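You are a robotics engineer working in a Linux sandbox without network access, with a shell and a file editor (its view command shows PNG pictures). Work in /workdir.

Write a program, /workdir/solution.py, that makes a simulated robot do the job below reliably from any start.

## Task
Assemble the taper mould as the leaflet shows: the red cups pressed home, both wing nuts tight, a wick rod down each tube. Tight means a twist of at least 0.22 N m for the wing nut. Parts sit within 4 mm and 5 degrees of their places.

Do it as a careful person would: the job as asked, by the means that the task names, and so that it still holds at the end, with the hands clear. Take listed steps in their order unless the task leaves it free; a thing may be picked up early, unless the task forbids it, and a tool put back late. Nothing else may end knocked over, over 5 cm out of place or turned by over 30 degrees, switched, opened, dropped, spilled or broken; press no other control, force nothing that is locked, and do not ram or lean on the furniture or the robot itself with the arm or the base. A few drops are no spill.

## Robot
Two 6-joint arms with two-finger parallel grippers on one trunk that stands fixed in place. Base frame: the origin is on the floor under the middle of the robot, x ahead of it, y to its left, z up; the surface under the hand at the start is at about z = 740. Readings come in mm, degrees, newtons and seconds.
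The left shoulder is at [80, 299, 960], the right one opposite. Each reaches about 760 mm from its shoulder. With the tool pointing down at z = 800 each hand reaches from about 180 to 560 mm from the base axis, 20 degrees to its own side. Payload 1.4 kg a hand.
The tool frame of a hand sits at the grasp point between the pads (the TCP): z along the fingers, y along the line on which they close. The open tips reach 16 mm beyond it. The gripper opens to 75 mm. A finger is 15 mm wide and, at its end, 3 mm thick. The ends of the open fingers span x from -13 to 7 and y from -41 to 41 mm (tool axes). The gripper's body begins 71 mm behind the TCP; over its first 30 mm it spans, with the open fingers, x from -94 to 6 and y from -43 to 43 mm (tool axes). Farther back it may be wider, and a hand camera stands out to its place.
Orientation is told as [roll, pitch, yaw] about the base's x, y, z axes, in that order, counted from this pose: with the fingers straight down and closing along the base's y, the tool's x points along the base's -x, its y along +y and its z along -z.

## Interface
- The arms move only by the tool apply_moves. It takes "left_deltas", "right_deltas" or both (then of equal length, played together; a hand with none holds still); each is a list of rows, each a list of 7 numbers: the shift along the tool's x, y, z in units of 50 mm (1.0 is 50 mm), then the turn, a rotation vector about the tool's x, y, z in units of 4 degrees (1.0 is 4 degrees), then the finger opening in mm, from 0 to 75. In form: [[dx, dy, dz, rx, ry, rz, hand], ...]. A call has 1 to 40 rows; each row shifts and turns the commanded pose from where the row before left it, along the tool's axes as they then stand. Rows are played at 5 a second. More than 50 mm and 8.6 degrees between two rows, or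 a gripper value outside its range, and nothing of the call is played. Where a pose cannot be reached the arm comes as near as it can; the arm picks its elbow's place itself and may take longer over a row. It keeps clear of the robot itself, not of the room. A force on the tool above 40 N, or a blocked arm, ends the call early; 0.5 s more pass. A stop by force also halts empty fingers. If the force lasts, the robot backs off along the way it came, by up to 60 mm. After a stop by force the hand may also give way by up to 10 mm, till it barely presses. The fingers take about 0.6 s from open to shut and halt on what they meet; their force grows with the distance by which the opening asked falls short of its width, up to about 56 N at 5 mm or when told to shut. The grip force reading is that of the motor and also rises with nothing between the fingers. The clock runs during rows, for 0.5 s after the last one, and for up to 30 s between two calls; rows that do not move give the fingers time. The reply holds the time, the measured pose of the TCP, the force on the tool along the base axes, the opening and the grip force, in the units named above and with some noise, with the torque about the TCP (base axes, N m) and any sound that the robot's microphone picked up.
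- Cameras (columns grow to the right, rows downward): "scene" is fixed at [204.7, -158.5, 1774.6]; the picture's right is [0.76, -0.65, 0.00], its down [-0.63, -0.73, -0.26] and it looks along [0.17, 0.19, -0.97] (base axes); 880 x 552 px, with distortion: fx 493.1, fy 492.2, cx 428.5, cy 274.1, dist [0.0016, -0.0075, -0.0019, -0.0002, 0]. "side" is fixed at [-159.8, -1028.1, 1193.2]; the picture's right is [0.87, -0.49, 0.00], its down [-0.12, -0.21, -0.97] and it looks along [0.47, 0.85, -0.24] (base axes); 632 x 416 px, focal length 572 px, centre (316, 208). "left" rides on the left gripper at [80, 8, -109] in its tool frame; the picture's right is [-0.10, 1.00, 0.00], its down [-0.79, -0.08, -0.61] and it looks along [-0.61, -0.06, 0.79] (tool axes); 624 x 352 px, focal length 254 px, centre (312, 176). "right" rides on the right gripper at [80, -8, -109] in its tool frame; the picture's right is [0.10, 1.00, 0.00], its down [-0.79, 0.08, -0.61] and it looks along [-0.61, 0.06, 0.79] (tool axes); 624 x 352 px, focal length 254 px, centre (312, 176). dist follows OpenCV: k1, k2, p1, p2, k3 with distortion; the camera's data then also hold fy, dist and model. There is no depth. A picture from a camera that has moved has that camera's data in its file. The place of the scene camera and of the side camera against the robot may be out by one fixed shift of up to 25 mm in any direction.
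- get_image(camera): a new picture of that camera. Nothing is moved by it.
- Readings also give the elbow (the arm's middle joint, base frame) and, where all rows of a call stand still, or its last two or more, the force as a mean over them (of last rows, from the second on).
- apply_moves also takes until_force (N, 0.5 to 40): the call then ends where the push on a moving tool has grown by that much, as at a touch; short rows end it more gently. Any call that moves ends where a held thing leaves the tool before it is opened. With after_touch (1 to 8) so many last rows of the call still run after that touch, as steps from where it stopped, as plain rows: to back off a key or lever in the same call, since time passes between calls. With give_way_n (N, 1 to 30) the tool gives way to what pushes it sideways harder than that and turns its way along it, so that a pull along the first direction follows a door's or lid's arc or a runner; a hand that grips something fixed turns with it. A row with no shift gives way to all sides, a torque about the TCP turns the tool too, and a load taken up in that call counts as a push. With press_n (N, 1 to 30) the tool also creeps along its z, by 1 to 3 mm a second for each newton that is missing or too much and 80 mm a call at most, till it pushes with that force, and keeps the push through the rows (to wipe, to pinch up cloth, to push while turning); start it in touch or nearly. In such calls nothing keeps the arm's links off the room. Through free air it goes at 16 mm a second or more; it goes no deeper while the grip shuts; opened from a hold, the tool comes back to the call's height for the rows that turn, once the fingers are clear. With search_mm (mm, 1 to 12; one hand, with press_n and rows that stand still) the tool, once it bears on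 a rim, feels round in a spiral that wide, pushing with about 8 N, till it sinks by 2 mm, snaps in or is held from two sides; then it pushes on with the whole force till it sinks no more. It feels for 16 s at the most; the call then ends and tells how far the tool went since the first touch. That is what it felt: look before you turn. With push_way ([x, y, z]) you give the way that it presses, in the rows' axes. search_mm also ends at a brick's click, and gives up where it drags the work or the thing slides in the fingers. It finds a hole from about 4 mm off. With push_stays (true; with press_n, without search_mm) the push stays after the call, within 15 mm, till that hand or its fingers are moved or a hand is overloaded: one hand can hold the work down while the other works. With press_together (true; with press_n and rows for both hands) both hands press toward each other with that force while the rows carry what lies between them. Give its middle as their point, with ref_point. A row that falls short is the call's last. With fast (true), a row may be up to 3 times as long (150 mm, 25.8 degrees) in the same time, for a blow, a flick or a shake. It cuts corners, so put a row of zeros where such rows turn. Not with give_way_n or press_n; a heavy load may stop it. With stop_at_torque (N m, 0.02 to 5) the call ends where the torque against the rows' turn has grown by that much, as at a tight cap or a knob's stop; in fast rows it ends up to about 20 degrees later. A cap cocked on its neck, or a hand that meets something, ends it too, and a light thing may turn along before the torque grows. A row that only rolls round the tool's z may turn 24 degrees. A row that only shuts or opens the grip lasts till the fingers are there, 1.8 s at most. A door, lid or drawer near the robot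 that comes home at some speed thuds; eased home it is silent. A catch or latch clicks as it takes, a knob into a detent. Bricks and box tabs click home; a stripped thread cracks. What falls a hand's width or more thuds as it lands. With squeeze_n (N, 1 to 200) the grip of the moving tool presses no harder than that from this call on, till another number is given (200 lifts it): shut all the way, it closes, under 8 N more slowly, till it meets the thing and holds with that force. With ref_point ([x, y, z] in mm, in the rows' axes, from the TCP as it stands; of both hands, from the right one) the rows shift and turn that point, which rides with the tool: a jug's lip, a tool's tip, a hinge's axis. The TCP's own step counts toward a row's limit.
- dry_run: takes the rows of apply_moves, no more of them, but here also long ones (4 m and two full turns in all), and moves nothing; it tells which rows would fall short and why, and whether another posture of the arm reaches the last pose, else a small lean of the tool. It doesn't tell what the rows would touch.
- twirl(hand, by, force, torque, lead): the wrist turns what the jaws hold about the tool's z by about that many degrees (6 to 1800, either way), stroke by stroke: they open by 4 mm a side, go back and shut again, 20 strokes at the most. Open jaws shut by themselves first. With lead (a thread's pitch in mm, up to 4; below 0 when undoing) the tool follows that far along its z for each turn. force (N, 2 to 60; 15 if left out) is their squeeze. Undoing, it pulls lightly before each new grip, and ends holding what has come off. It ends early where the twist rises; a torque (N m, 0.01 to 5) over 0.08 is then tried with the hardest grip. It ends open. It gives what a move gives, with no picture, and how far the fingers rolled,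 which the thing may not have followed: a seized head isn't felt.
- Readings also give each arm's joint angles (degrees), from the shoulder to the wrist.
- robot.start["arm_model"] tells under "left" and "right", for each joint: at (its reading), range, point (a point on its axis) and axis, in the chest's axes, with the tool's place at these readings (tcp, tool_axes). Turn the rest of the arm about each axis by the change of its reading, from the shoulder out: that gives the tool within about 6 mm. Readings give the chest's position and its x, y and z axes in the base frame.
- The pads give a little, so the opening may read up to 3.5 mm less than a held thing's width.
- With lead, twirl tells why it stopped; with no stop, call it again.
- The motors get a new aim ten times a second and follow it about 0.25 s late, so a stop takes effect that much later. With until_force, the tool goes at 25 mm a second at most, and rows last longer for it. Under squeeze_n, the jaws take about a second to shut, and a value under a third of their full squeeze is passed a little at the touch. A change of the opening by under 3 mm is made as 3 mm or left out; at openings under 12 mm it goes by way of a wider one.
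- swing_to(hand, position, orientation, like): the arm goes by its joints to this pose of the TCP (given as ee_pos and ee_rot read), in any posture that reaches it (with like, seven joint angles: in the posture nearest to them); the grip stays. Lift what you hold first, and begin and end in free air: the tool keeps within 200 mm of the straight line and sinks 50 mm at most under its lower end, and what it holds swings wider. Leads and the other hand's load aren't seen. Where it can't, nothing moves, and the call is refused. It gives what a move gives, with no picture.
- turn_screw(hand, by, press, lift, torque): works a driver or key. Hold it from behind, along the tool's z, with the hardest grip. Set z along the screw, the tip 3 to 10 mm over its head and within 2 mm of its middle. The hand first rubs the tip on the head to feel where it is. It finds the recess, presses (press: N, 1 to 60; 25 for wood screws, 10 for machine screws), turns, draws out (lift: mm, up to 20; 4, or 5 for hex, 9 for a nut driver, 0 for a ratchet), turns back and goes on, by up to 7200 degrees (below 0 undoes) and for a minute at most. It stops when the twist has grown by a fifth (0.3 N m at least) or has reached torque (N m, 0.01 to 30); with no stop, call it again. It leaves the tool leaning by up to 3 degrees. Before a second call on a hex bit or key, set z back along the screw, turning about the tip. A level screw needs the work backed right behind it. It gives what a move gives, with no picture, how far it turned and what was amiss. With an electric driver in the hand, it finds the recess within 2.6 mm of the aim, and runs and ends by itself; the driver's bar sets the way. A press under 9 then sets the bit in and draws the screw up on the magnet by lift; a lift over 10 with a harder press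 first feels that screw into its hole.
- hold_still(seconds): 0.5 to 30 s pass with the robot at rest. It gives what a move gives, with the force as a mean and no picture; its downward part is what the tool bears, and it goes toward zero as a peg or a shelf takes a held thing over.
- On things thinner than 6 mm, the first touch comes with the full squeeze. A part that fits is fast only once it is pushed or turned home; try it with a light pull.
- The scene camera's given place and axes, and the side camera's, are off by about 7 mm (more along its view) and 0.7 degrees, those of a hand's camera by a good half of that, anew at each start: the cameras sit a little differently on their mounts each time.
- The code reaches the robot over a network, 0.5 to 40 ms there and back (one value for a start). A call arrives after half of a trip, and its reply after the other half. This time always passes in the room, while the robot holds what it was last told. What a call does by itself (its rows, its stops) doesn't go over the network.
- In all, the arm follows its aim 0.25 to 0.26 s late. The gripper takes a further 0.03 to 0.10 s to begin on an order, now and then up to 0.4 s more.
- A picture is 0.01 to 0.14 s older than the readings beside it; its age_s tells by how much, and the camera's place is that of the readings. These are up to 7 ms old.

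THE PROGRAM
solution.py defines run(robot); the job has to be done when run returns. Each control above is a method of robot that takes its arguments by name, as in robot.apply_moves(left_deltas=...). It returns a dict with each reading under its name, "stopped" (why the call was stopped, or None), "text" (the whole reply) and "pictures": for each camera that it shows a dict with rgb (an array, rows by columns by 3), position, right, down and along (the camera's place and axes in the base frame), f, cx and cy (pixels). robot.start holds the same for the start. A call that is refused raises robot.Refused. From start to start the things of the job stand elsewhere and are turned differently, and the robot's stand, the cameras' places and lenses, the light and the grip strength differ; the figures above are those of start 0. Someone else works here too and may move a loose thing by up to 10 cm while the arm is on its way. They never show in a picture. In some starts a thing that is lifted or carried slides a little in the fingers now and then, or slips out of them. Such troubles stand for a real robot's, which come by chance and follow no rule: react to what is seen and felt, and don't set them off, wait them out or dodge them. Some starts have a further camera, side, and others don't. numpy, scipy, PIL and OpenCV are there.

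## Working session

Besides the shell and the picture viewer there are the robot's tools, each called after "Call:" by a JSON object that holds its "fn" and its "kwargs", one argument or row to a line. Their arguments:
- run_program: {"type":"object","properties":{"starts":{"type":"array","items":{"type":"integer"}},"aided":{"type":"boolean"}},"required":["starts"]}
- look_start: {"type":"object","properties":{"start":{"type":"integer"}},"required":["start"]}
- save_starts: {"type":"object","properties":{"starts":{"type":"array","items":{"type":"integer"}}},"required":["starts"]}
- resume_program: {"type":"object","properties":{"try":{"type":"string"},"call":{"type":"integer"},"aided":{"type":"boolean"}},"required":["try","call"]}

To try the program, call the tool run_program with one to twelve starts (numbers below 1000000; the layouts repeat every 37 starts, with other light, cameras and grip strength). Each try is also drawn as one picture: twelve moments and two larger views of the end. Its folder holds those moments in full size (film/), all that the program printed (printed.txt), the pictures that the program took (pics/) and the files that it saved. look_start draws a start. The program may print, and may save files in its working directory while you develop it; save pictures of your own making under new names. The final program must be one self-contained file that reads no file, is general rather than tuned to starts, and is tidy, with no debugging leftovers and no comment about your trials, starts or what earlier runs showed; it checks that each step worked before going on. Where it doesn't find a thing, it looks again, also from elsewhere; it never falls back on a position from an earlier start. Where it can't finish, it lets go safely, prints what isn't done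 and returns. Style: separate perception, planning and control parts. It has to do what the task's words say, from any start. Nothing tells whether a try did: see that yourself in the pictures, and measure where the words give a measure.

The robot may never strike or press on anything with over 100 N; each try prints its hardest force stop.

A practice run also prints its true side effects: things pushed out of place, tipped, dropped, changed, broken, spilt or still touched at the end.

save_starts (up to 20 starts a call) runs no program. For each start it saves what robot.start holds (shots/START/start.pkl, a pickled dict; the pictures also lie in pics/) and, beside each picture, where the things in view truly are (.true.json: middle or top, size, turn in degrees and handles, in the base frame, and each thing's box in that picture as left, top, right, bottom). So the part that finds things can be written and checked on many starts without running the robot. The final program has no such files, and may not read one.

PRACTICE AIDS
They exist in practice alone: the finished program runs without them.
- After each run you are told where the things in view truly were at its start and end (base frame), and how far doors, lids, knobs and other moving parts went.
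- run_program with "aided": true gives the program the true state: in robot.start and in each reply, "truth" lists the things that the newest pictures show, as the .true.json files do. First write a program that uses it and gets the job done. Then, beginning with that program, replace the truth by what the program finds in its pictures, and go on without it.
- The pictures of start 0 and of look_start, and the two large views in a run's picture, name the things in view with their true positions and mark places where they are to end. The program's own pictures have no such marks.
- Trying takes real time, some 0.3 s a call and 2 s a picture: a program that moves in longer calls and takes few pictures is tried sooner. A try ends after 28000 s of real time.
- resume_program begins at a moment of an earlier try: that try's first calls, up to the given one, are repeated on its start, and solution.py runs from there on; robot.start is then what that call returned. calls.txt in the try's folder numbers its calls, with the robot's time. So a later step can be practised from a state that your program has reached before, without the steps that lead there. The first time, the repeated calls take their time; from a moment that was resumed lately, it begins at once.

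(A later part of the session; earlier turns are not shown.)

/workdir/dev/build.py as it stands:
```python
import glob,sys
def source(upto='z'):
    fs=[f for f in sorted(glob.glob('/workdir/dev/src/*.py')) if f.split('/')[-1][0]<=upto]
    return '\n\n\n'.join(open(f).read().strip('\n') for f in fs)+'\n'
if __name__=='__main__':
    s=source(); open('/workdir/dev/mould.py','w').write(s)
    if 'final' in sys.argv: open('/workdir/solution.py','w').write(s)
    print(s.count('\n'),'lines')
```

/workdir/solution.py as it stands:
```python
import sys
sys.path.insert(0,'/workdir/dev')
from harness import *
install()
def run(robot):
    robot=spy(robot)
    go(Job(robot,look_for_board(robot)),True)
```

```bash
cd /workdir/dev; cat src/p_job.py; cat src/n_hand.py
```

```text
# ======================================================================================================
# The job
# ======================================================================================================

# Where each hand looks first, for the left one: the TCP's place, then the tool's tilt and roll in degrees.
SURVEY = (((-60, 260, 960), 0, 0), ((-20, 300, 960), 0, -90), ((-20, 300, 950), 5, 80), ((-40, 60, 950), 10, 0),
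          ((-20, 60, 940), 15, -60), ((-60, 0, 930), 25, 50), ((-40, 150, 920), 0, 10))
SEARCH_POINTS = np.stack(grid([-160, 0, 150, 280], [-450, -225, 0, 225, 450], [MAT_TOP]), 1)
CLOSE_LOOKS = [175, 220, 290]


class Job:
    def __init__(self, robot, board):
        self.robot, self.board, self.random = robot, board, np.random.default_rng(0)
        self.workspace = Workspace(self.board, self.random)
        arms = {side: Arm(robot, side, self.board, self.random) for side in SIDES}
        self.planner = Planner(self.workspace, {side: arm.model for side, arm in arms.items()})
        self.hands = {side: Hand(arm, self.workspace, self.planner) for side, arm in arms.items()}
        self.unsurveyed = list(SIDES)

    def hand(self, side):
        """The hand of a side, with the other one out of its way."""
        for other in self.hands.values():
            if other.arm.side != side:
                other.park()
        return self.hands[side]

    def overview(self):
        for hand in self.hands.values():
            hand.park()
        view = View(self.robot.get_image(camera="scene")["pictures"]["scene"], invert(self.board))
        for hand in self.hands.values():
            arm = hand.arm
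            view.hide(link_pieces(arm.model.shoulder(), chain(arm.joints)[0]), 4)
            view.hide([carry(arm.tool, piece) for piece in hand_pieces(arm.width) + camera_pieces(arm.model.seat())], 4)
        view.camera = fit_camera([view], board_edges, view.camera, spread(20, 1.5), (10, 6, 3, 3)).frame
        if self.workspace.prepare(view, "scene"):
            self.workspace.take_in(view)

    def survey(self, side):
        hand, mirror = self.hand(side), SIDES[side]
        model = hand.arm.model
        for place, tilt, roll in SURVEY:
            place = np.array(place) * (1, mirror, 1)
            x, y, _ = place - pos(model.shoulder())
            rotation = about(EZ, np.arctan2(y, x)) @ about(EY, -tilt * DEG) @ about(EZ, mirror * roll * DEG)
            hand.travel(raised(model.solve(pose(rotation @ FINGERS_DOWN, place))[0], np.array(0.0)), WIDE_OPEN)
            hand.observe()

    def inspect(self, point, poorness, distances, but=None):
        """Looks at a point from the best side that a hand can get to, and gives the view."""
        side, joints = self.planner.viewpoint(point, poorness, self.workspace.screens(but), distances)
        if side is None:
            return None
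        hand = self.hand(side)
        hand.travel(joints, WIDE_OPEN)
        return hand.observe()

    def examine(self, part):
        """Takes a close look at a part from some other side."""
        way = unit(EZ + 0.7 * heading(self.random.uniform(0, 2 * np.pi)))
        return self.inspect(part.middle, lambda ways: 6 * (1 - ways @ way), CLOSE_LOOKS, part)

    def search(self, kind):
        """Looks for the missing parts of a kind: from high above, where one was last, then all over the table."""
        workspace = self.workspace
        last, workspace.sought = workspace.lost.pop(kind, MAT_TOP * EZ) * (1, 1, 0) + MAT_TOP * EZ, kind
        self.overview()
        for point in [last, *SEARCH_POINTS[np.argsort(norm(SEARCH_POINTS - last))]]:
            workspace.clearest(kind)
            if not workspace.missing(kind):
                break
            way = unit(EZ + 0.3 * heading(self.random.uniform(0, 2 * np.pi)))
            self.inspect(point, lambda ways: 12 * (1 - ways @ way), [270, 330])
        workspace.lost.pop(kind, None)
        workspace.sought = None

    def fetch(self, kind):
        """Takes the part of a kind that is easiest to go on with; a rod that has fallen comes first."""
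        for other in KINDS:
            due = other in self.workspace.lost or (other is kind and not self.workspace.loose(kind))
            if due and self.workspace.missing(other):
                self.search(other)
        if not self.workspace.free_places(kind) or self.workspace.slack():
            return
        parts = self.workspace.clearest(kind)
        if not parts:
            raise Interrupted(f"a {kind.name} is nowhere to be seen")
        fallen = [part for part in parts if kind is ROD and not stands(part, ROD)]
        taking = self.planner.plan_taking(fallen) if fallen else Taking()
        if not np.isfinite(taking.cost) and len(fallen) < len(parts):
            taking = self.planner.plan_taking([part for part in parts if part not in fallen])
        if not np.isfinite(taking.cost):
            self.examine(parts[self.random.integers(len(parts))])
            raise Interrupted(f"no way to take a {kind.name}")
        part = taking.part
        if kind is CUP and part.assurance < 0.5 and part.tilt > 20 * DEG:
            self.inspect(part.middle, lambda ways: 12 * (1 - abs(ways @ axis_of(part.frame))), CLOSE_LOOKS, part)
        else:
            self.hand(taking.side).take(taking)

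    def put(self, hand):
        """Puts a held part into its place, or down for a new grip if it has to be or if this grip fails."""
        side, part = hand.arm.side, hand.part
        handicap = 4 * REGRIP_COST * max(hand.failures - (1 if part.kind in (CUP, TUBE, NUT) else 3), 0)
        putting = self.planner.plan_putting(side, part, hand.grip, handicap) if hand.failures < HOPELESS else Putting()
        if not np.isfinite(putting.cost):
            hand.put_down(self.planner.plan_riddance(side, part, hand.grip))
        elif putting.place is None:
            hand.put_down(putting)
        else:
            hand.insert(putting)

    def press(self, cup):
        taking = self.planner.plan_pressing(self.workspace.mounted(TUBE).get(cup.place, cup))
        if not np.isfinite(taking.cost):
            raise Interrupted("no way to press the cup")
        self.hand(taking.side).press(taking, cup)

    def tighten(self, nut):
        turning = self.planner.plan_turning(nut)
        if not np.isfinite(turning.cost):
            raise Interrupted("no way to turn the nut")
        NutTurner(self.hand(turning.side), nut, turning).run()

    def move_on(self, rod):
        """Takes a rod that waits in a tube."""
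        taking = self.planner.plan_taking([rod])
        if not np.isfinite(taking.cost):
            raise Interrupted("no way to take the rod")
        self.hand(taking.side).take(taking)

    def step(self, kind):
        """Does the next thing for a kind of part."""
        holders, slack = [hand for hand in self.hands.values() if hand.part], self.workspace.slack()
        unchecked = [part for part in self.workspace.mounted(kind).values() if not part.checked]
        if self.unsurveyed:
            self.survey(self.unsurveyed[0])
            del self.unsurveyed[0]
        elif holders:
            self.put(holders[0])
        elif slack:
            {CUP: self.press, NUT: self.tighten, ROD: self.move_on}[slack[0].kind](slack[0])
        elif unchecked:
            self.workspace.confirm(unchecked[0], self.examine(unchecked[0]))
        else:
            self.fetch(kind)

    def left(self, kind):
        """How many parts of a kind are still to do."""
        return kind.count - sum(part.checked and not part.slack for part in self.workspace.mounted(kind).values())

    def recover(self):
        for hand in self.hands.values():
            if not hand.parked:
                hand.recover()

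    def mount(self, kind):
        """Mounts all parts of a kind, and gets clear after each mishap. Tells whether that was done."""
        steps, mishaps = 0, 0
        while self.left(kind) and steps < 40 + 20 * kind.count and mishaps < 20 + 6 * kind.count:
            steps += 1
            try:
                self.step(kind)
            except Interrupted as mishap:
                print(f"Trying again: {mishap}.")
                mishaps += 1
                self.recover()
        return not self.left(kind)

    def begin(self):
        for hand in self.hands.values():
            hand.arm.anchor()
        self.overview()

    def end(self):
        """Leaves the hands empty and clear of the work."""
        for hand in sorted(self.hands.values(), key=lambda hand: hand.part is None):
            for _ in range(3):
                try:
                    if hand.part:
                        hand.put_down(self.planner.plan_riddance(hand.arm.side, hand.part, hand.grip))
                    hand.park()
                except Interrupted:
                    hand.recover()


def look_for_board(robot):
    for camera in ("scene", "scene", "left", "right"):
        board = find_board(robot.get_image(camera=camera)["pictures"][camera])
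        if board is not None:
            return board
    return None


def run(robot):
    board = look_for_board(robot)
    if board is None:
        print("Nothing is done: the board with the mould is nowhere to be seen.")
        return
    job = Job(robot, board)
    try:
        job.begin()
        all(job.mount(kind) for kind in ORDER)
    finally:
        job.end()
    undone = [f"{job.left(kind)} x {kind.name}" for kind in ORDER if job.left(kind)]
    print("Not done: " + ", ".join(undone) if undone else "The mould is assembled.")
# ======================================================================================================
# Control: handling parts
# ======================================================================================================

SQUEEZE = {CUP: 5, TUBE: 25, PLATE: 45, NUT: 25, ROD: 20}
# A part is lowered in stages: the height over its place that is aimed at, and the one that shows that it is past a rim.
STAGES = {CUP: ((0, 5),), TUBE: ((5, 9), (-3, 3)), PLATE: ((15, 20), (-3, 3.5)), NUT: ((-2, 5),),
          ROD: ((88, 93), (-3, 3))}
STIRS = (0, 2.0, 3.0, 4.5, 6.0)
PUSHES = (22, 28, 33, 38, 43)  # N, as reckoned from the joints' stiffness
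SLID = {CUP: 6.0, TUBE: 4.5, PLATE: 3.0, NUT: 1.0, ROD: 5.0}  # the least shift in the fingers that a picture can tell
TUBE_SLIDE = 30.0  # how far a tube may slide along its length in the fingers
HOPELESS = 5  # the number of failures at which a grip is given up
FINGERTIPS = (0, 0, 10)
PARKED = np.array([65, -10, 0, 0, 0, 0]) * DEG


class Hand:
    """An arm at work: it travels, looks, takes parts and puts them down."""

    def __init__(self, arm, workspace, planner):
        self.arm, self.workspace, self.planner = arm, workspace, planner
        self.part = self.grip = self.place = None
        self.parked, self.failures = False, 0

    def slide(self, goal, speed=10.0):
        check(self.arm.follow(self.arm.line(goal), speed))

    def rise(self, height, speed=12.0):
        self.slide(shifted(self.arm.tool, height * EZ), speed)

    @property
    def leeway(self):
        """How far the held part may stick out beyond where it is thought to be."""
        return TUBE_SLIDE * (self.part.kind is TUBE)

    def load(self):
        """The points that the held part may take up, in the tool's frame."""
        if not self.part:
            return np.zeros((0, 3))
        points = self.part.kind.wires
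        return carry(invert(self.grip), points * (1, 1, 1 + self.leeway / abs(points[:, 2]).max()))

    def travel(self, joints, opening=None):
        arm = self.arm
        if not arm.command_known:
            arm.anchor()
        width = max(arm.width, opening or 0)
        path = route(arm.model, arm.joints, joints, width, self.load(), self.planner.obstacles())
        self.parked = False
        check(arm.follow(path, 26 if self.part else 34, opening))

    def hover(self, tool, height, opening=None):
        self.travel(raised(self.arm.model.solve(tool)[0], np.array(height)), opening)

    def park(self):
        if not self.parked:
            self.travel(PARKED * (SIDES[self.arm.side], 1, 1, 1, 1, 1))
            self.parked = True

    def observe(self):
        """Takes a picture and learns from it where the arm, what it holds and the other parts are."""
        arm = self.arm
        for _ in range(2):
            view = arm.picture()
            if self.part:
                self.follow_part(view)
                view.hide([carry(arm.tool @ invert(self.grip), piece) for piece in self.part.kind.pieces], 8)
            unhidden = view.free.copy()
            view.hide(self.workspace.pieces_in_mould(), 1)
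            if arm.locate(view) and self.workspace.prepare(view, arm.side):
                self.workspace.take_in(view)
                view = copy.copy(view)
                view.free = unhidden
                return view
            check(arm.rest(2))
        return None

    def follow_part(self, view):
        """Takes note if a view shows that the held part has moved in the fingers."""
        kind, frame = self.part.kind, invert(self.grip)
        if self.arm.width < 0.6 * widths(kind, self.grip) - 2:
            self.failures += 1
        fit = fit_held(view, self.arm.model.seat(), kind, frame, self.arm.width)
        view.held = fit
        if fit.share > 0.55 and norm(carry(fit.frame, kind.vertices) - carry(frame, kind.vertices)).max() > SLID[kind]:
            self.grip = invert(fit.frame)

    def hold(self, part, grip):
        self.part = self.workspace.held = part
        self.grip, self.failures = grip, 0

    def listen(self):
        """A pop tells that a tube has drawn its cup out of the socket."""
        if self.arm.heard("pop"):
            for place, cup in self.workspace.mounted(CUP).items():
                cup.fast &= self.place not in (place, None)

    def recover(self):
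        """Gets back into free air after a move that went wrong."""
        arm = self.arm
        arm.rest(5)
        self.failures += 1
        if self.part and arm.width < 1.2:
            self.part.frame = arm.tool @ invert(self.grip)
            self.workspace.disturb(self.part)
            self.workspace.lose(self.part)
            self.hold(None, None)
        if not self.part and arm.opening < arm.width - 1:
            arm.rest(opening=arm.width + 2 * RELEASE_ROOM)
        arm.follow(arm.line(shifted(arm.tool, 35 * EZ)), 12)
        self.listen()

    def shut(self, squeeze):
        """Shuts the fingers and gives their opening. A part that shifts between them may stop the first try."""
        if self.arm.rest(opening=0, squeeze_n=squeeze):
            check(self.arm.rest(4))
        return self.arm.width

    def grasp(self, plan):
        arm, part = self.arm, plan.part
        for height in (75.0, 28.0)[part.place is not None:]:
            self.hover(plan.tool, height, plan.opening)
            view = self.observe()
            if part.place is not None:
                self.workspace.confirm(part, view)
            plan = self.planner.revised(plan)
        low = part.place is None and tip_clearance(plan.tool, plan.opening) < 2.5
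        arm.settle(shifted(plan.tool, (9 if part.kind is NUT else 16) * EZ), FINGERTIPS, tolerance=1.0, tries=3)
        self.workspace.disturb(part)
        arm.sink(shifted(plan.tool, -(4 if low else 1) * EZ), FINGERTIPS, step=3.0)
        width = self.shut(SQUEEZE[part.kind])
        as_meant = -(10 if part.kind is CUP else 5) < width - widths(part.kind, plan.grip) < 4 and width > 1.2
        somehow = part.kind in (NUT, ROD) and not stands(part, ROD) and width > 6
        if not (as_meant or somehow):
            arm.rest(opening=plan.opening)
            self.workspace.lose(part)
            raise Interrupted(f"the fingers shut to {width} mm on the {part.kind.name}")
        self.workspace.parts.remove(part)
        self.hold(part, displaced(plan.grip, plan.tool, arm.tool))
        self.place, part.place, self.failures = part.place, None, 0 if as_meant else HOPELESS

    def take(self, plan):
        self.grasp(plan)
        self.observe()
        self.rise(lift_height(self.part))

    def let_go(self, place=None):
        arm, part = self.arm, self.part
        part.frame, part.views, part.place, part.checked = arm.tool @ invert(self.grip), [], place, False
        check(arm.rest(opening=max(widths(part.kind, self.grip), arm.width) + 2 * RELEASE_ROOM))
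        self.workspace.parts.append(part)
        self.hold(None, None)
        return part

    def put_down(self, plan):
        self.hover(plan.goal @ self.grip, lift_height(Part(self.part.kind, plan.goal)))
        self.observe()
        self.arm.settle(shifted(plan.goal, 10 * EZ) @ self.grip, tolerance=1.5, tries=1)
        self.arm.sink(shifted(plan.goal, -2.5 * EZ) @ self.grip)
        self.planner.used_rests.append(plan.goal)
        part = self.let_go()
        self.workspace.disturb(part)
        part.frame = lowered(part.kind, levelled(part.kind, part.frame))
        self.rise(30)

    def foot(self):
        """The middle of the held part's lower end, in the tool's frame."""
        return carry(invert(self.grip), self.part.kind.vertices[:, 2].min() * EZ)

    def aim(self, goal):
        """Brings the held part right above its place."""
        arm, height = self.arm, ENTRY[self.part.kind]
        self.hover(goal @ self.grip, height + 6 + self.leeway)
        self.observe()
        if self.leeway:
            self.slide(shifted(goal, (height + 4) * EZ) @ self.grip)
        for _ in range(2):
            arm.settle(shifted(goal, height * EZ) @ self.grip, self.foot())
            self.observe()
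            if arm.miss(shifted(goal, height * EZ) @ self.grip, self.foot()) < 1.0:
                break

    def height_over(self, goal):
        """How much of the way down to a pose the held part still has to go, at its highest corner."""
        ends = self.part.kind.vertices * (1, 1, 0) * (self.part.kind is PLATE)
        return (carry(self.arm.tool @ invert(self.grip), ends) - carry(goal, ends))[:, 2].max()

    def stir(self, goal, radius):
        """Rubs the held part round on the rim that it bears on, so that it drops in."""
        angles = np.linspace(0, 3 * np.pi, 32)
        radii = radius * np.interp(angles, np.array([0, 0.4, 2.4, 3]) * np.pi, [0, 1, 1, 0])
        steps = np.zeros((len(angles), 6))
        steps[:, :3] = radii[:, None] * heading(angles) + (self.height_over(goal) - 0.7) * EZ
        steps[:, 5] = (self.part.kind is PLATE) * radii * np.sin(2.5 * angles) / STUDS[1]
        self.arm.creep(nudged(goal, steps) @ self.grip, self.foot(), weight=1.6)

    def lower_in(self, goal):
        """Lowers the held part into its place, and feels for the way wherever it sticks."""
        kind = self.part.kind
        for depth, limit in STAGES[kind]:
            for radius in STIRS:
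                if radius:
                    self.stir(goal, radius)
                self.arm.sink(shifted(goal, depth * EZ) @ self.grip, self.foot(), 8.0 if kind is ROD else 2.0)
                if self.height_over(goal) > limit and radius > 2 and kind in (CUP, TUBE):
                    check(self.arm.push(2.5 * radius, self.foot()))
                if self.height_over(goal) < limit:
                    break
            else:
                raise Interrupted(f"the {kind.name} doesn't go in")
        self.observe()
        askew = angle_between(axis_of(self.arm.tool @ invert(self.grip)), EZ) > 12 * DEG
        if askew or self.height_over(goal) > STAGES[kind][-1][1] + 1.5:
            raise Interrupted(f"the {kind.name} has given way in the fingers")

    def press_home(self, cup):
        """Pushes the held cup, or the tube in it, down with growing force till the cup snaps in."""
        self.shut(45)
        for force in PUSHES:
            stopped = cup.fast or self.arm.push(force, self.foot(), aslant=0.3)
            cup.fast |= self.arm.heard("snap")
            if stopped:
                break

    def holds_back(self, goal):
        """Whether the held part stays in its place under a light pull."""
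        self.arm.creep(shifted(goal, np.array([[2], [4], [6], [8]]) * EZ) @ self.grip, self.foot())
        height = self.height_over(goal)
        self.arm.sink(goal @ self.grip, self.foot())
        return height < 3.5

    def leave(self, goal, place):
        """Lets go of a part that is in its place, and checks that it stays there."""
        part = self.let_go(place)
        part.frame = goal
        self.rise(30)
        self.listen()
        self.workspace.confirm(part, self.observe())

    def insert(self, plan):
        self.place = plan.place
        self.aim(plan.goal)
        self.arm.heard("snap")
        self.lower_in(plan.goal)
        self.listen()
        if self.part.kind in (CUP, TUBE):
            cup = self.workspace.mounted(CUP)[plan.place] if self.part.kind is TUBE else self.part
            cup.fast |= self.arm.heard("snap")
            if not cup.fast and slant(self.arm.tool) < 35 * DEG:
                self.press_home(cup)
        if self.part.kind is ROD:
            self.part.fast = plan.for_good
        self.planner.used_rests = []
        self.leave(plan.goal, plan.place)

    def press(self, plan, cup):
        """Grips a cup that sits in its socket, or the tube in it, and presses it home.

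        One that doesn't snap under the hardest push may have been home already.
        """
        goal, place = plan.part.frame, cup.place
        self.grasp(plan)
        self.press_home(cup)
        cup.fast = cup.fast or (self.height_over(goal) < 2.5 and (self.part is not cup or self.holds_back(goal)))
        if not cup.fast:
            raise Interrupted("the cup doesn't go home")
        self.leave(goal, place)
```

```bash
cd /workdir/dev; python3 build.py; cat src/f_parts.py
```

```text
2739 lines
# ======================================================================================================
# Perception: the parts
# ======================================================================================================

WORK_AREA, SEARCH_AREA = np.array([(-250, -480), (250, 480)]), np.array([(-290, -600), (350, 600)])
LEAFLET = corners((-2, -210, 0), (4, 210, 297))
TUBE_RIM, CUP_BORE = 11.1, 13.3


def mat_colour(view):
    """The mat's log colour in this view; None if too little of it shows."""
    points, signs = colour_marks()
    points = points[(signs > 0) & view.shows(points)]
    return np.median(np.log(view.sample(view.rgb, view.project(points)) + 12.0), 0) if len(points) > 25 else None


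def likeness(view, colour):
    """For each pixel, from -50 to 100, how well it, set against the mat, has the colour of a kind of part."""
    if not view.likenesses:
        tints = cv2.GaussianBlur(np.log(view.rgb + np.float32(12)), (0, 0), 0.7) - np.float32(view.mat_colour)
        red, yellow, light = tints[..., 0] - tints[..., 1], tints[..., 1] - tints[..., 2], tints[..., 2]
        metal = np.min([(light - 0.25) / 2, 0.34 - red, 0.05 - yellow, 0.3 + yellow], 0)
        brass = np.minimum(yellow - 0.33, 0.75 - red)
        margins = {RED: red - 0.66, BRASS: brass, BLUE: -0.3 - yellow, BRIGHT: metal,
                   MIRROR: np.min([0.42 - red, 0.11 - yellow, 0.3 + yellow], 0)}
        view.likenesses = {key: np.clip(margin * 1500, -50, 100).astype(np.int8) for key, margin in margins.items()}
    return view.likenesses[colour]


def find_leaflet(view):
    """The leaflet that leans behind the board, as a list of pieces."""
    x, y, yaw = grid(np.arange(175, 280, 5.0), np.arange(-200, 201, 8.0), np.arange(-16, 17, 4) * DEG)
    frames = pose(about(EZ, yaw) @ about(EY, 25 * DEG), np.c_[x, y, np.full(len(x), TABLE_TOP)])
    along, up = grid(np.r_[-230, -218, np.linspace(-202, 202, 13), 218, 230], [-20, -8, 8, 20, 50, 80])
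    points = carry(frames, np.c_[np.minimum(up, 0), along, np.maximum(up, 0)])
    signs = np.where((abs(along) < 210) & (up > 0), 1, -1)
    scores = (view.sample(likeness(view, BRIGHT), view.project(points)) > 0) * view.shows(points) @ signs
    return [carry(frames[scores.argmax()], LEAFLET)] if scores.max() > 0.3 * (signs > 0).sum() else []


def ground(points):
    """The height of what a part would lie on at these points."""
    height = np.full(points.shape[:-1], TABLE_TOP, np.float32)
    x, y = points[..., 0], points[..., 1]
    for low, high in bounds([BOARD, BASE, BLOCK, RACK] + RESTS):
        if x.max() > low[0] and x.min() < high[0] and y.max() > low[1] and y.min() < high[1]:
            inset = np.minimum(np.minimum(x - low[0], high[0] - x), np.minimum(y - low[1], high[1] - y))
            height = np.maximum(height, np.minimum(high[2], low[2] + 40 * (inset - 1.5)))
    return height


def lowered(kind, frames):
    """The poses, raised or lowered till the part touches the ground."""
    points = carry(frames, kind.wires)
    return shifted(frames, (ground(points) - points[..., 2]).max(-1)[..., None] * EZ)


def level_around(kind, middle):
    ring = middle + (kind.radius + 4) * heading(np.arange(12) * np.pi / 6)
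    return np.ptp(ground(np.r_[ring, (ring + middle) / 2])) < 1


class Patch:
    """The part of a picture round a place, in coarse cells, for trying many poses of a part at once."""

    def __init__(self, view, kind, middle, screens):
        self.view, self.kind = view, kind
        self.side = 2 * int((1.2 * kind.radius + 10) / kind.grain)
        self.cell = kind.grain * view.scale(middle)
        self.origin = view.project(middle) - self.cell * self.side / 2
        pixels = self.origin + self.cell * (np.stack(grid(*[np.arange(self.side)] * 2), 1) + 0.5)
        points = pos(view.camera) + view.ray(pixels) * view.depth(middle)
        near = screens[(screens[:, 0] < points.max(0) + 250).all(1) & (screens[:, 1] > points.min(0) - 250).all(1)]
        self.open = (view.shows_pixels(pixels) & ~view.behind(points, near)).astype(np.float32)
        values = view.sample(likeness(view, MIRROR if kind is TUBE else kind.colour), pixels) / np.float32(100)
        if kind is ROD:
            values = np.maximum(values, view.sample(likeness(view, BRASS), pixels) / np.float32(300))
        if kind is TUBE:
            light = np.log(view.sample(view.rgb, pixels)[:, 2] + np.float32(12)).reshape(self.side, -1)
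            ridge = cv2.morphologyEx(light, cv2.MORPH_TOPHAT, cv2.getStructuringElement(cv2.MORPH_ELLIPSE, (13, 13)))
            values = np.clip(np.minimum(values, 8 * (ridge.ravel() - 0.2)), -0.5, 1)
        self.values = values * self.open
        self.weight = np.clip(self.cell / 2, 0.2, 2)

    def covered(self, frames, points):
        to_camera = (invert(self.view.camera) @ frames).astype(np.float32)
        seen = carry(to_camera, points)
        shift = self.view.centre - self.origin + self.view.lens_shift_at(self.origin)
        cells = (seen[..., :2] / np.maximum(seen[..., 2:], 1) * np.float32(self.view.focal / self.cell)
                 + np.float32(shift / self.cell))
        cells = np.clip(cells, 0, self.side - 1).astype(np.int32)
        covered = np.zeros((len(frames), self.side ** 2), np.float32)
        covered[np.arange(len(frames))[:, None], cells[..., 0] * self.side + cells[..., 1]] = 1
        return covered

    def scores(self, frames):
        batches = np.array_split(frames, len(frames) // 100 + 1)
        return np.concatenate([self.covered(batch, self.kind.skin) @ self.values for batch in batches])

    def evidence(self, frame):
        """The share of the part that is in sight, and the share of that which has the part's colour."""
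        points = self.kind.skin
        covered = self.covered(frame[None], points[points[:, 2] > -15] if self.kind is ROD else points)[0]
        inner, outer = (cv2.dilate(covered.reshape(self.side, -1), np.ones((n, n))).ravel() for n in (5, 9))
        filled, spilt = (cells @ (self.values > 0.34) / max(cells @ self.open, 1) for cells in (covered, outer - inner))
        return covered @ self.open / covered.sum(), filled - spilt * (2 if self.kind is TUBE else 0.5)


def rim_evidence(view, centres, screens=None, axes=np.eye(3)):
    """For tube rims at these centres: the share in sight, and how well a thin bright ring shows there."""
    spokes = heading(np.arange(16) * np.pi / 8) @ axes.T
    light = view.cue(BRIGHT)
    rings = [centres[:, None] + radius * spokes for radius in (TUBE_RIM, TUBE_RIM - 4, TUBE_RIM + 4)]
    rim, inner, outer = (cv2.remap(light, view.project(ring).astype(np.float32), None, cv2.INTER_LINEAR)
                         for ring in rings)
    seen = view.shows(rings[0]) & view.shows(rings[2]) & (unit(pos(view.camera) - rings[0]) @ axes[:, 2] > 0.5)
    if screens is not None:
        seen &= ~view.behind(rings[0].reshape(-1, 3), screens).reshape(seen.shape)
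    ridge = np.clip((rim - np.maximum(inner, outer)) / 0.2, -0.5, 1)
    ridge[view.sample(likeness(view, RED), view.project(rings[0])) > 0] = 0
    return seen.mean(1), 1.2 * (ridge * seen).sum(1) / np.maximum(seen.sum(1), 1)


def standing_tubes(view):
    """Poses at which a view shows the rim of a tube that stands on the mat, the clearest first."""
    top = MAT_TOP + 82
    light = view.cue(BRIGHT)
    ridges = (cv2.morphologyEx(light, cv2.MORPH_TOPHAT, np.ones((3 + 2 * int(2 * view.scale(top * EZ)),) * 2)) > 0.15)
    x, y = grid(np.arange(-170, 190, 1.5), np.arange(-400, 400, 1.5))
    floor, shape = np.c_[x, y, np.full(len(x), top)], (len(np.unique(x)), -1)
    marked = (view.sample(ridges, view.project(floor)) & view.shows(floor)).reshape(shape).astype(np.float32)
    ring = (abs(norm(np.stack(np.mgrid[-9:10, -9:10], -1)) * 1.5 - TUBE_RIM) < 1.0).astype(np.float32)
    votes = cv2.filter2D(marked, -1, ring / ring.sum()).ravel()
    centres = floor[np.argsort(-votes)[:min(4000, (votes > 0.25).sum())]]
    frames = []
    if len(centres):
        share, quality = rim_evidence(view, centres)
        quality = quality * (share > 0.75)
        while quality.max() > 0.5 and len(frames) < 8:
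            best = centres[quality.argmax()]
            frames.append(pose(position=best - 41 * EZ))
            quality[norm(centres - best) < 20] = 0
    return frames


def racked_rod(x, yaw=np.pi / 2):
    return pose(about(EZ, yaw), (x, RACK[:, 1].mean(), MAT_TOP - ROD.vertices[:, 2].min()))


def resting_plate():
    return pose(about(EZ, np.pi / 2), np.concatenate(RESTS).mean(0) * (1, 0, 0) + (RESTS[0][:, 2].max() + 4) * EZ)


def standing_rods(view):
    """The poses that suit a view best for rods in the holes of the rack."""
    frames = []
    for x in RACK_HOLES:
        turned = racked_rod(x, np.arange(0, 180, 10) * DEG)
        if view.shows(pos(turned[0])):
            frames.append(turned[Patch(view, ROD, pos(turned[0]), FIXED_SCREENS).scores(turned).argmax()])
    return frames


def stands(part, kind):
    return part.kind is kind and part.tilt < 25 * DEG


def evidence(view, part, screens):
    """How much of a part a view should show, and how well it does show it there (both from 0 to 1)."""
    if view.depth(part.middle) < 50 or norm(view.project(part.middle) - view.centre) > norm(view.size):
        return 0.0, 0.0
    findings = [] if stands(part, TUBE) else [Patch(view, part.kind, part.middle, screens).evidence(part.frame)]
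    if part.kind is TUBE:
        end = part.frame @ pose(about(EX, np.pi * (axis_of(part.frame) @ (pos(view.camera) - part.middle) < 0)))
        x, y = grid(*[np.arange(-2, 2.1, 1.0)] * 2)
        share, quality = rim_evidence(view, carry(end, np.c_[x, y, np.full(len(x), 41)]), screens, rot(end))
        findings.append((share.mean(), quality.max()))
    return max(findings, key=lambda finding: finding[1] * (finding[0] > 0.5))


def blobs(view, kind, known, area):
    """The middle pixels of the patches of a kind's colour that no known piece explains, the largest first."""
    mask = view.paint(((likeness(view, kind.colour) > 0) & (view.free > 0)).astype(np.uint8), known, 0, 2)
    if view.scale(MAT_TOP * EZ + pos(view.camera) * (1, 1, 0)) > 0.8:
        mask = cv2.morphologyEx(mask, cv2.MORPH_OPEN, np.ones((3, 3)))
    _, _, stats, pixels = cv2.connectedComponentsWithStats(mask)
    places = view.at_height(pixels, MAT_TOP + 10)
    sizes = stats[:, cv2.CC_STAT_AREA] / view.scale(places) ** 2 / (len(kind.skin) * (0.7 * kind.grain) ** 2 / 4)
    inside = ((places[:, :2] > area[0]) & (places[:, :2] < area[1])).all(1)
    order = [i for i in np.argsort(-np.minimum(sizes, 1)) if i and inside[i] and 0.12 < sizes[i] < 6]
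    return pixels[order[:8]]


def attitudes(kind, rests, any_way):
    """Orientations to try for a part: as it rests on level ground, or leaning in any way."""
    yaws = about(EZ, np.arange(0, 360, 15 if kind is not PLATE else 5) * DEG)
    resting = np.concatenate([yaws @ swing(up, EZ) for up in rests])
    if not any_way:
        return resting
    yaw, tilt, spin = grid(np.arange(0, 360, 24) * DEG, np.arange(25, 160, 22) * DEG,
                           np.arange(0, 1 if kind.round else 180, 22.5) * DEG)
    return np.r_[resting, about(EZ, yaw) @ about(EX, tilt) @ about(EZ, spin)]


def nearest_rest(kind, frames):
    """For each pose, the direction that would point up if the part settled, in the board's frame."""
    ups = rot(frames)[..., 2, :]
    rests = np.r_[kind.rests, np.array(kind.rests) * (-1, -1, 1 if kind is NUT else -1)] + 0 * ups[..., None, :]
    if kind.round:
        rests[..., 1, :] = unit(ups * (1, 1, 0) + 1e-6 * EX)
    nearest = np.take_along_axis(rests, (rests * ups[..., None, :]).sum(-1).argmax(-1)[..., None, None], -2)
    return (rot(frames) @ np.swapaxes(nearest, -1, -2))[..., 0]


def unrest(kind, frames):
    return angle_between(nearest_rest(kind, frames), EZ)


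def levelled(kind, frame):
    middle, rotation = carry(frame, kind.middle), swing(nearest_rest(kind, frame), EZ) @ rot(frame)
    return pose(rotation, middle - rotation @ kind.middle)


def hollowness(view, frames):
    """For the end of a cup that faces the camera: how much darker it is inside its rim, and how well it shows.

    The latter is negative where that end is the one that should be closed.
    """
    facing = (unit(pos(view.camera) - pos(frames)) * axis_of(frames)).sum(-1)
    end = 15 * np.sign(facing)[:, None, None] * axis_of(frames)[:, None]
    spokes = heading(np.arange(16) * np.pi / 8)
    rim, bore = (carry(frames, ring) + end for ring in (14.3 * spokes, np.r_[10.5 * spokes, 6 * spokes[::2]]))
    seen = (view.shows(rim) & (view.sample(likeness(view, RED), view.project(rim)) > 0)).mean(1)
    rim, bore = (np.log(view.sample(view.rgb, view.project(ring))[..., 0] + 12.0) for ring in (rim, bore))
    step = np.percentile(rim, 30, axis=1) - np.percentile(bore, 15, axis=1)
    return np.clip(step / 0.5, 0, 1), np.sign(facing) * np.clip((abs(facing) - 0.25) / 0.3, 0, 1) * seen ** 2


def search_pose(kind, views, ray_origin, ray, screens, random, rests=None):
    """The pose, on the ground and near a ray, at which a part suits the colours in the views best.

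    With rests, only poses in which one of these directions of the part points up are tried.
    """
    def onto_ray(frames):
        for _ in range(2):
            middles = carry(frames, kind.middle)
            on_ray = ray_origin + ray * ((middles[:, 2] - ray_origin[2]) / ray[2])[:, None]
            frames = lowered(kind, shifted(frames, on_ray - middles))
        return frames

    def rate(frames):
        scores = sum(patch.weight * patch.scores(frames) for patch in patches)
        for patch in patches * (kind is CUP):
            step, shown = hollowness(patch.view, frames)
            scores += 20 * patch.weight * step * np.maximum(shown, 0) * (axis_of(frames)[:, 2] > 0.5)
        middles = carry(frames, kind.middle)
        unlikely = 0.08 * np.minimum(unrest(kind, frames) / (12 * DEG), 1) + 0.01 * (middles[:, 2] - ground(middles))
        return scores - abs(scores) * unlikely

    rough = ray_origin + ray * (MAT_TOP + 5 - ray_origin[2]) / ray[2]
    any_way = rests is None and (kind is NUT or (kind is CUP and not level_around(kind, rough)))
    rests = kind.rests[kind is TUBE:] if rests is None else rests
    frames = onto_ray(lowered(kind, pose(attitudes(kind, rests, any_way), rough)))
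    middle = np.median(carry(frames, kind.middle), 0)
    patches = [Patch(view, kind, middle, screens) for view in views]
    scores = rate(frames)
    for size in (1.0, 0.8, 0.6, 0.4, 0.25):
        kept = np.argsort(-scores)[:int(4 + 20 * size ** 2)]
        parents = frames[np.resize(kept, 120)]
        steps = random.normal(size=(120, 6)) * size * np.r_[4, 4, 0, np.full(3, min(10, 220 / kind.radius) * DEG)]
        steps[:, 3:5] *= any_way * (random.random((120, 1)) < 0.6)
        children = nudged(parents, steps)
        children = shifted(children, steps[:, :3] + carry(parents, kind.middle) - carry(children, kind.middle))
        children = lowered(kind, children)
        frames, scores = np.r_[frames[kept], children], np.r_[scores[kept], rate(children)]
    return frames[scores.argmax()]


def turn_top_up(part):
    """Makes the open end of a cup, or the upper end of a tube, its top."""
    votes = axis_of(part.frame)[2] + 0.1
    if part.kind is CUP:
        findings = [(*hollowness(view, part.frame[None]), view.scale(part.middle)) for view in part.views]
        seen = sum((2 * step[0] - 1) * shown[0] * scale ** 2 for step, shown, scale in findings)
        votes = 1e-3 * votes + (seen if abs(seen) > part.assurance else part.assurance)
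        part.assurance = min(abs(votes), 1.0)
    part.frame = part.frame @ pose(about(EX, np.pi * (part.kind.round and votes < 0)))


def part_edges(view, kind, frame):
    """The edges that a part with this pose shows in a view."""
    pieces = [carry(frame, piece) for piece in kind.pieces]
    end = np.sign(axis_of(frame) @ (pos(view.camera) - pos(frame)))
    upper = frame if end > 0 else frame @ pose(about(EX, np.pi))
    facing = abs(unit(pos(view.camera) - carry(upper, kind.vertices[:, 2].max() * EZ)) @ axis_of(frame)) > 0.3
    edges = [silhouette_edges(view, pieces[:kind.stout], MIRROR if kind is TUBE else kind.colour)]
    if kind is CUP and end > 0 and facing:
        edges.append(moved_edges(frame, circle_edges(15 * EZ, CUP_BORE, HOLE_IN_WOOD)))
    if kind is TUBE and facing:
        rims = np.r_[circle_edges(41 * EZ, 12, BRIGHT, 32), circle_edges(41 * EZ, 10.2, -np.array(BRIGHT), 32)]
        edges = edges * int(abs(axis_of(frame)[2]) < 0.5) + [moved_edges(upper, rims)]
    if kind is PLATE:
        holes = [circle_edges((x, 0, 4), 13.3, DARK) for x in SOCKETS]
        edges.append(moved_edges(upper, np.concatenate(holes)))
    return np.concatenate(edges)


def fit_part(part, starts, doubt, screens, reaches=(5, 3, 2), squash=1.0):
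    """The best fit of a part to the edges in its views, of those that begin at these poses."""
    def outline(view, frame):
        edges = part_edges(view, part.kind, frame)
        edges[:, 0, 1] *= squash
        return edges[~view.behind(edges[:, 0], screens)]

    fits = [fit_pose(part.views, outline, start, doubt, reaches) for start in starts]
    return max(fits, key=lambda fit: 3 * fit.found - fit.sought)


def fit_lying_tube(part, frames, screens):
    """Shifts a lying tube from these poses, along itself and across, to where its edges suit best.

    Its colour tells little, as it mirrors what lies round it.
    """
    def best(frames, across, along):
        sides = unit(np.cross(axis_of(frames), EZ))
        starts = shifted(frames, along[:, None, None] * axis_of(frames) + across[:, None, None] * sides)
        starts = lowered(TUBE, starts.reshape(-1, 4, 4))
        return fit_part(part, starts, spread((5, 5, 0.3), (0.2, 0.2, 10)), screens, (9, 4, 2)).frame[None]

    frames = best(np.array(frames), *grid([-7, 0, 7], [-18, 0, 18]))
    frames = best(frames, *grid([0], np.arange(-30, 31, 6)))
    return best(frames, *grid([-4, 0, 4], [-4, 0, 4]))[0]


def aligned(kind, frame, like):
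    """Of the poses that look the same for a kind of part, the nearest to another."""
    if kind.round and axis_of(frame) @ axis_of(like) < 0:
        frame = frame @ pose(about(EX, np.pi))
    if kind.round:
        return pose(swing(axis_of(like), axis_of(frame)) @ rot(like), pos(frame))
    return frame @ pose(about(EZ, np.pi * (frame[:3, 0] @ like[:3, 0] < 0)))


def outline_share(view, part, screens):
    """The share of a part's outline that a view shows about where it should be."""
    fit = fit_part(Part(part.kind, part.frame, [view]), [part.frame], spread((2, 2, 0.5), (1, 1, 4)), screens)
    return fit.found / max(fit.sought, 20)


def fit_held(view, seat, kind, frame, opening):
    """The pose of a held part in the tool's frame. It is thought to be the given one, but may have slid or swung."""
    close = copy.copy(view)
    close.camera, close.free = seat, np.ones_like(view.free)
    part, screens = Part(kind, frame, [close]), bounds(finger_pieces(opening) + HAND_BODY)
    doubt, pads = spread((1.2, 0.6, 1.2), (1.0, 2.0, 1.0)), pose(position=(-1, 0, 8))
    squash = min((opening + 1) / np.ptp(CUP.vertices[:, 1]), 1) if kind is CUP else 1
    fit = fit_part(part, [frame], doubt, screens, (6, 3, 2), squash)
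    steps = np.array([0] if kind is TUBE else [-1, 0, 1])  # a tube's rim tells too little of its distance
    x, z, swung = grid(4 * steps, 5 * steps, np.arange(-3, 4) * min(250 / kind.radius, 13) * DEG)
    slid = frame @ pose(position=np.outer(np.arange(-9, 10) * kind.radius / 12, EZ))
    for starts in [slid] * kind.round + [pads @ pose(about(EY, swung), np.c_[x, 0 * x, z]) @ invert(pads) @ frame]:
        if fit.share < 0.45:
            other = fit_part(part, starts, doubt, screens, (6, 3, 2), squash)
            fit = other if other.share > 0.55 and other.found > fit.found + 15 else fit
    return fit
```

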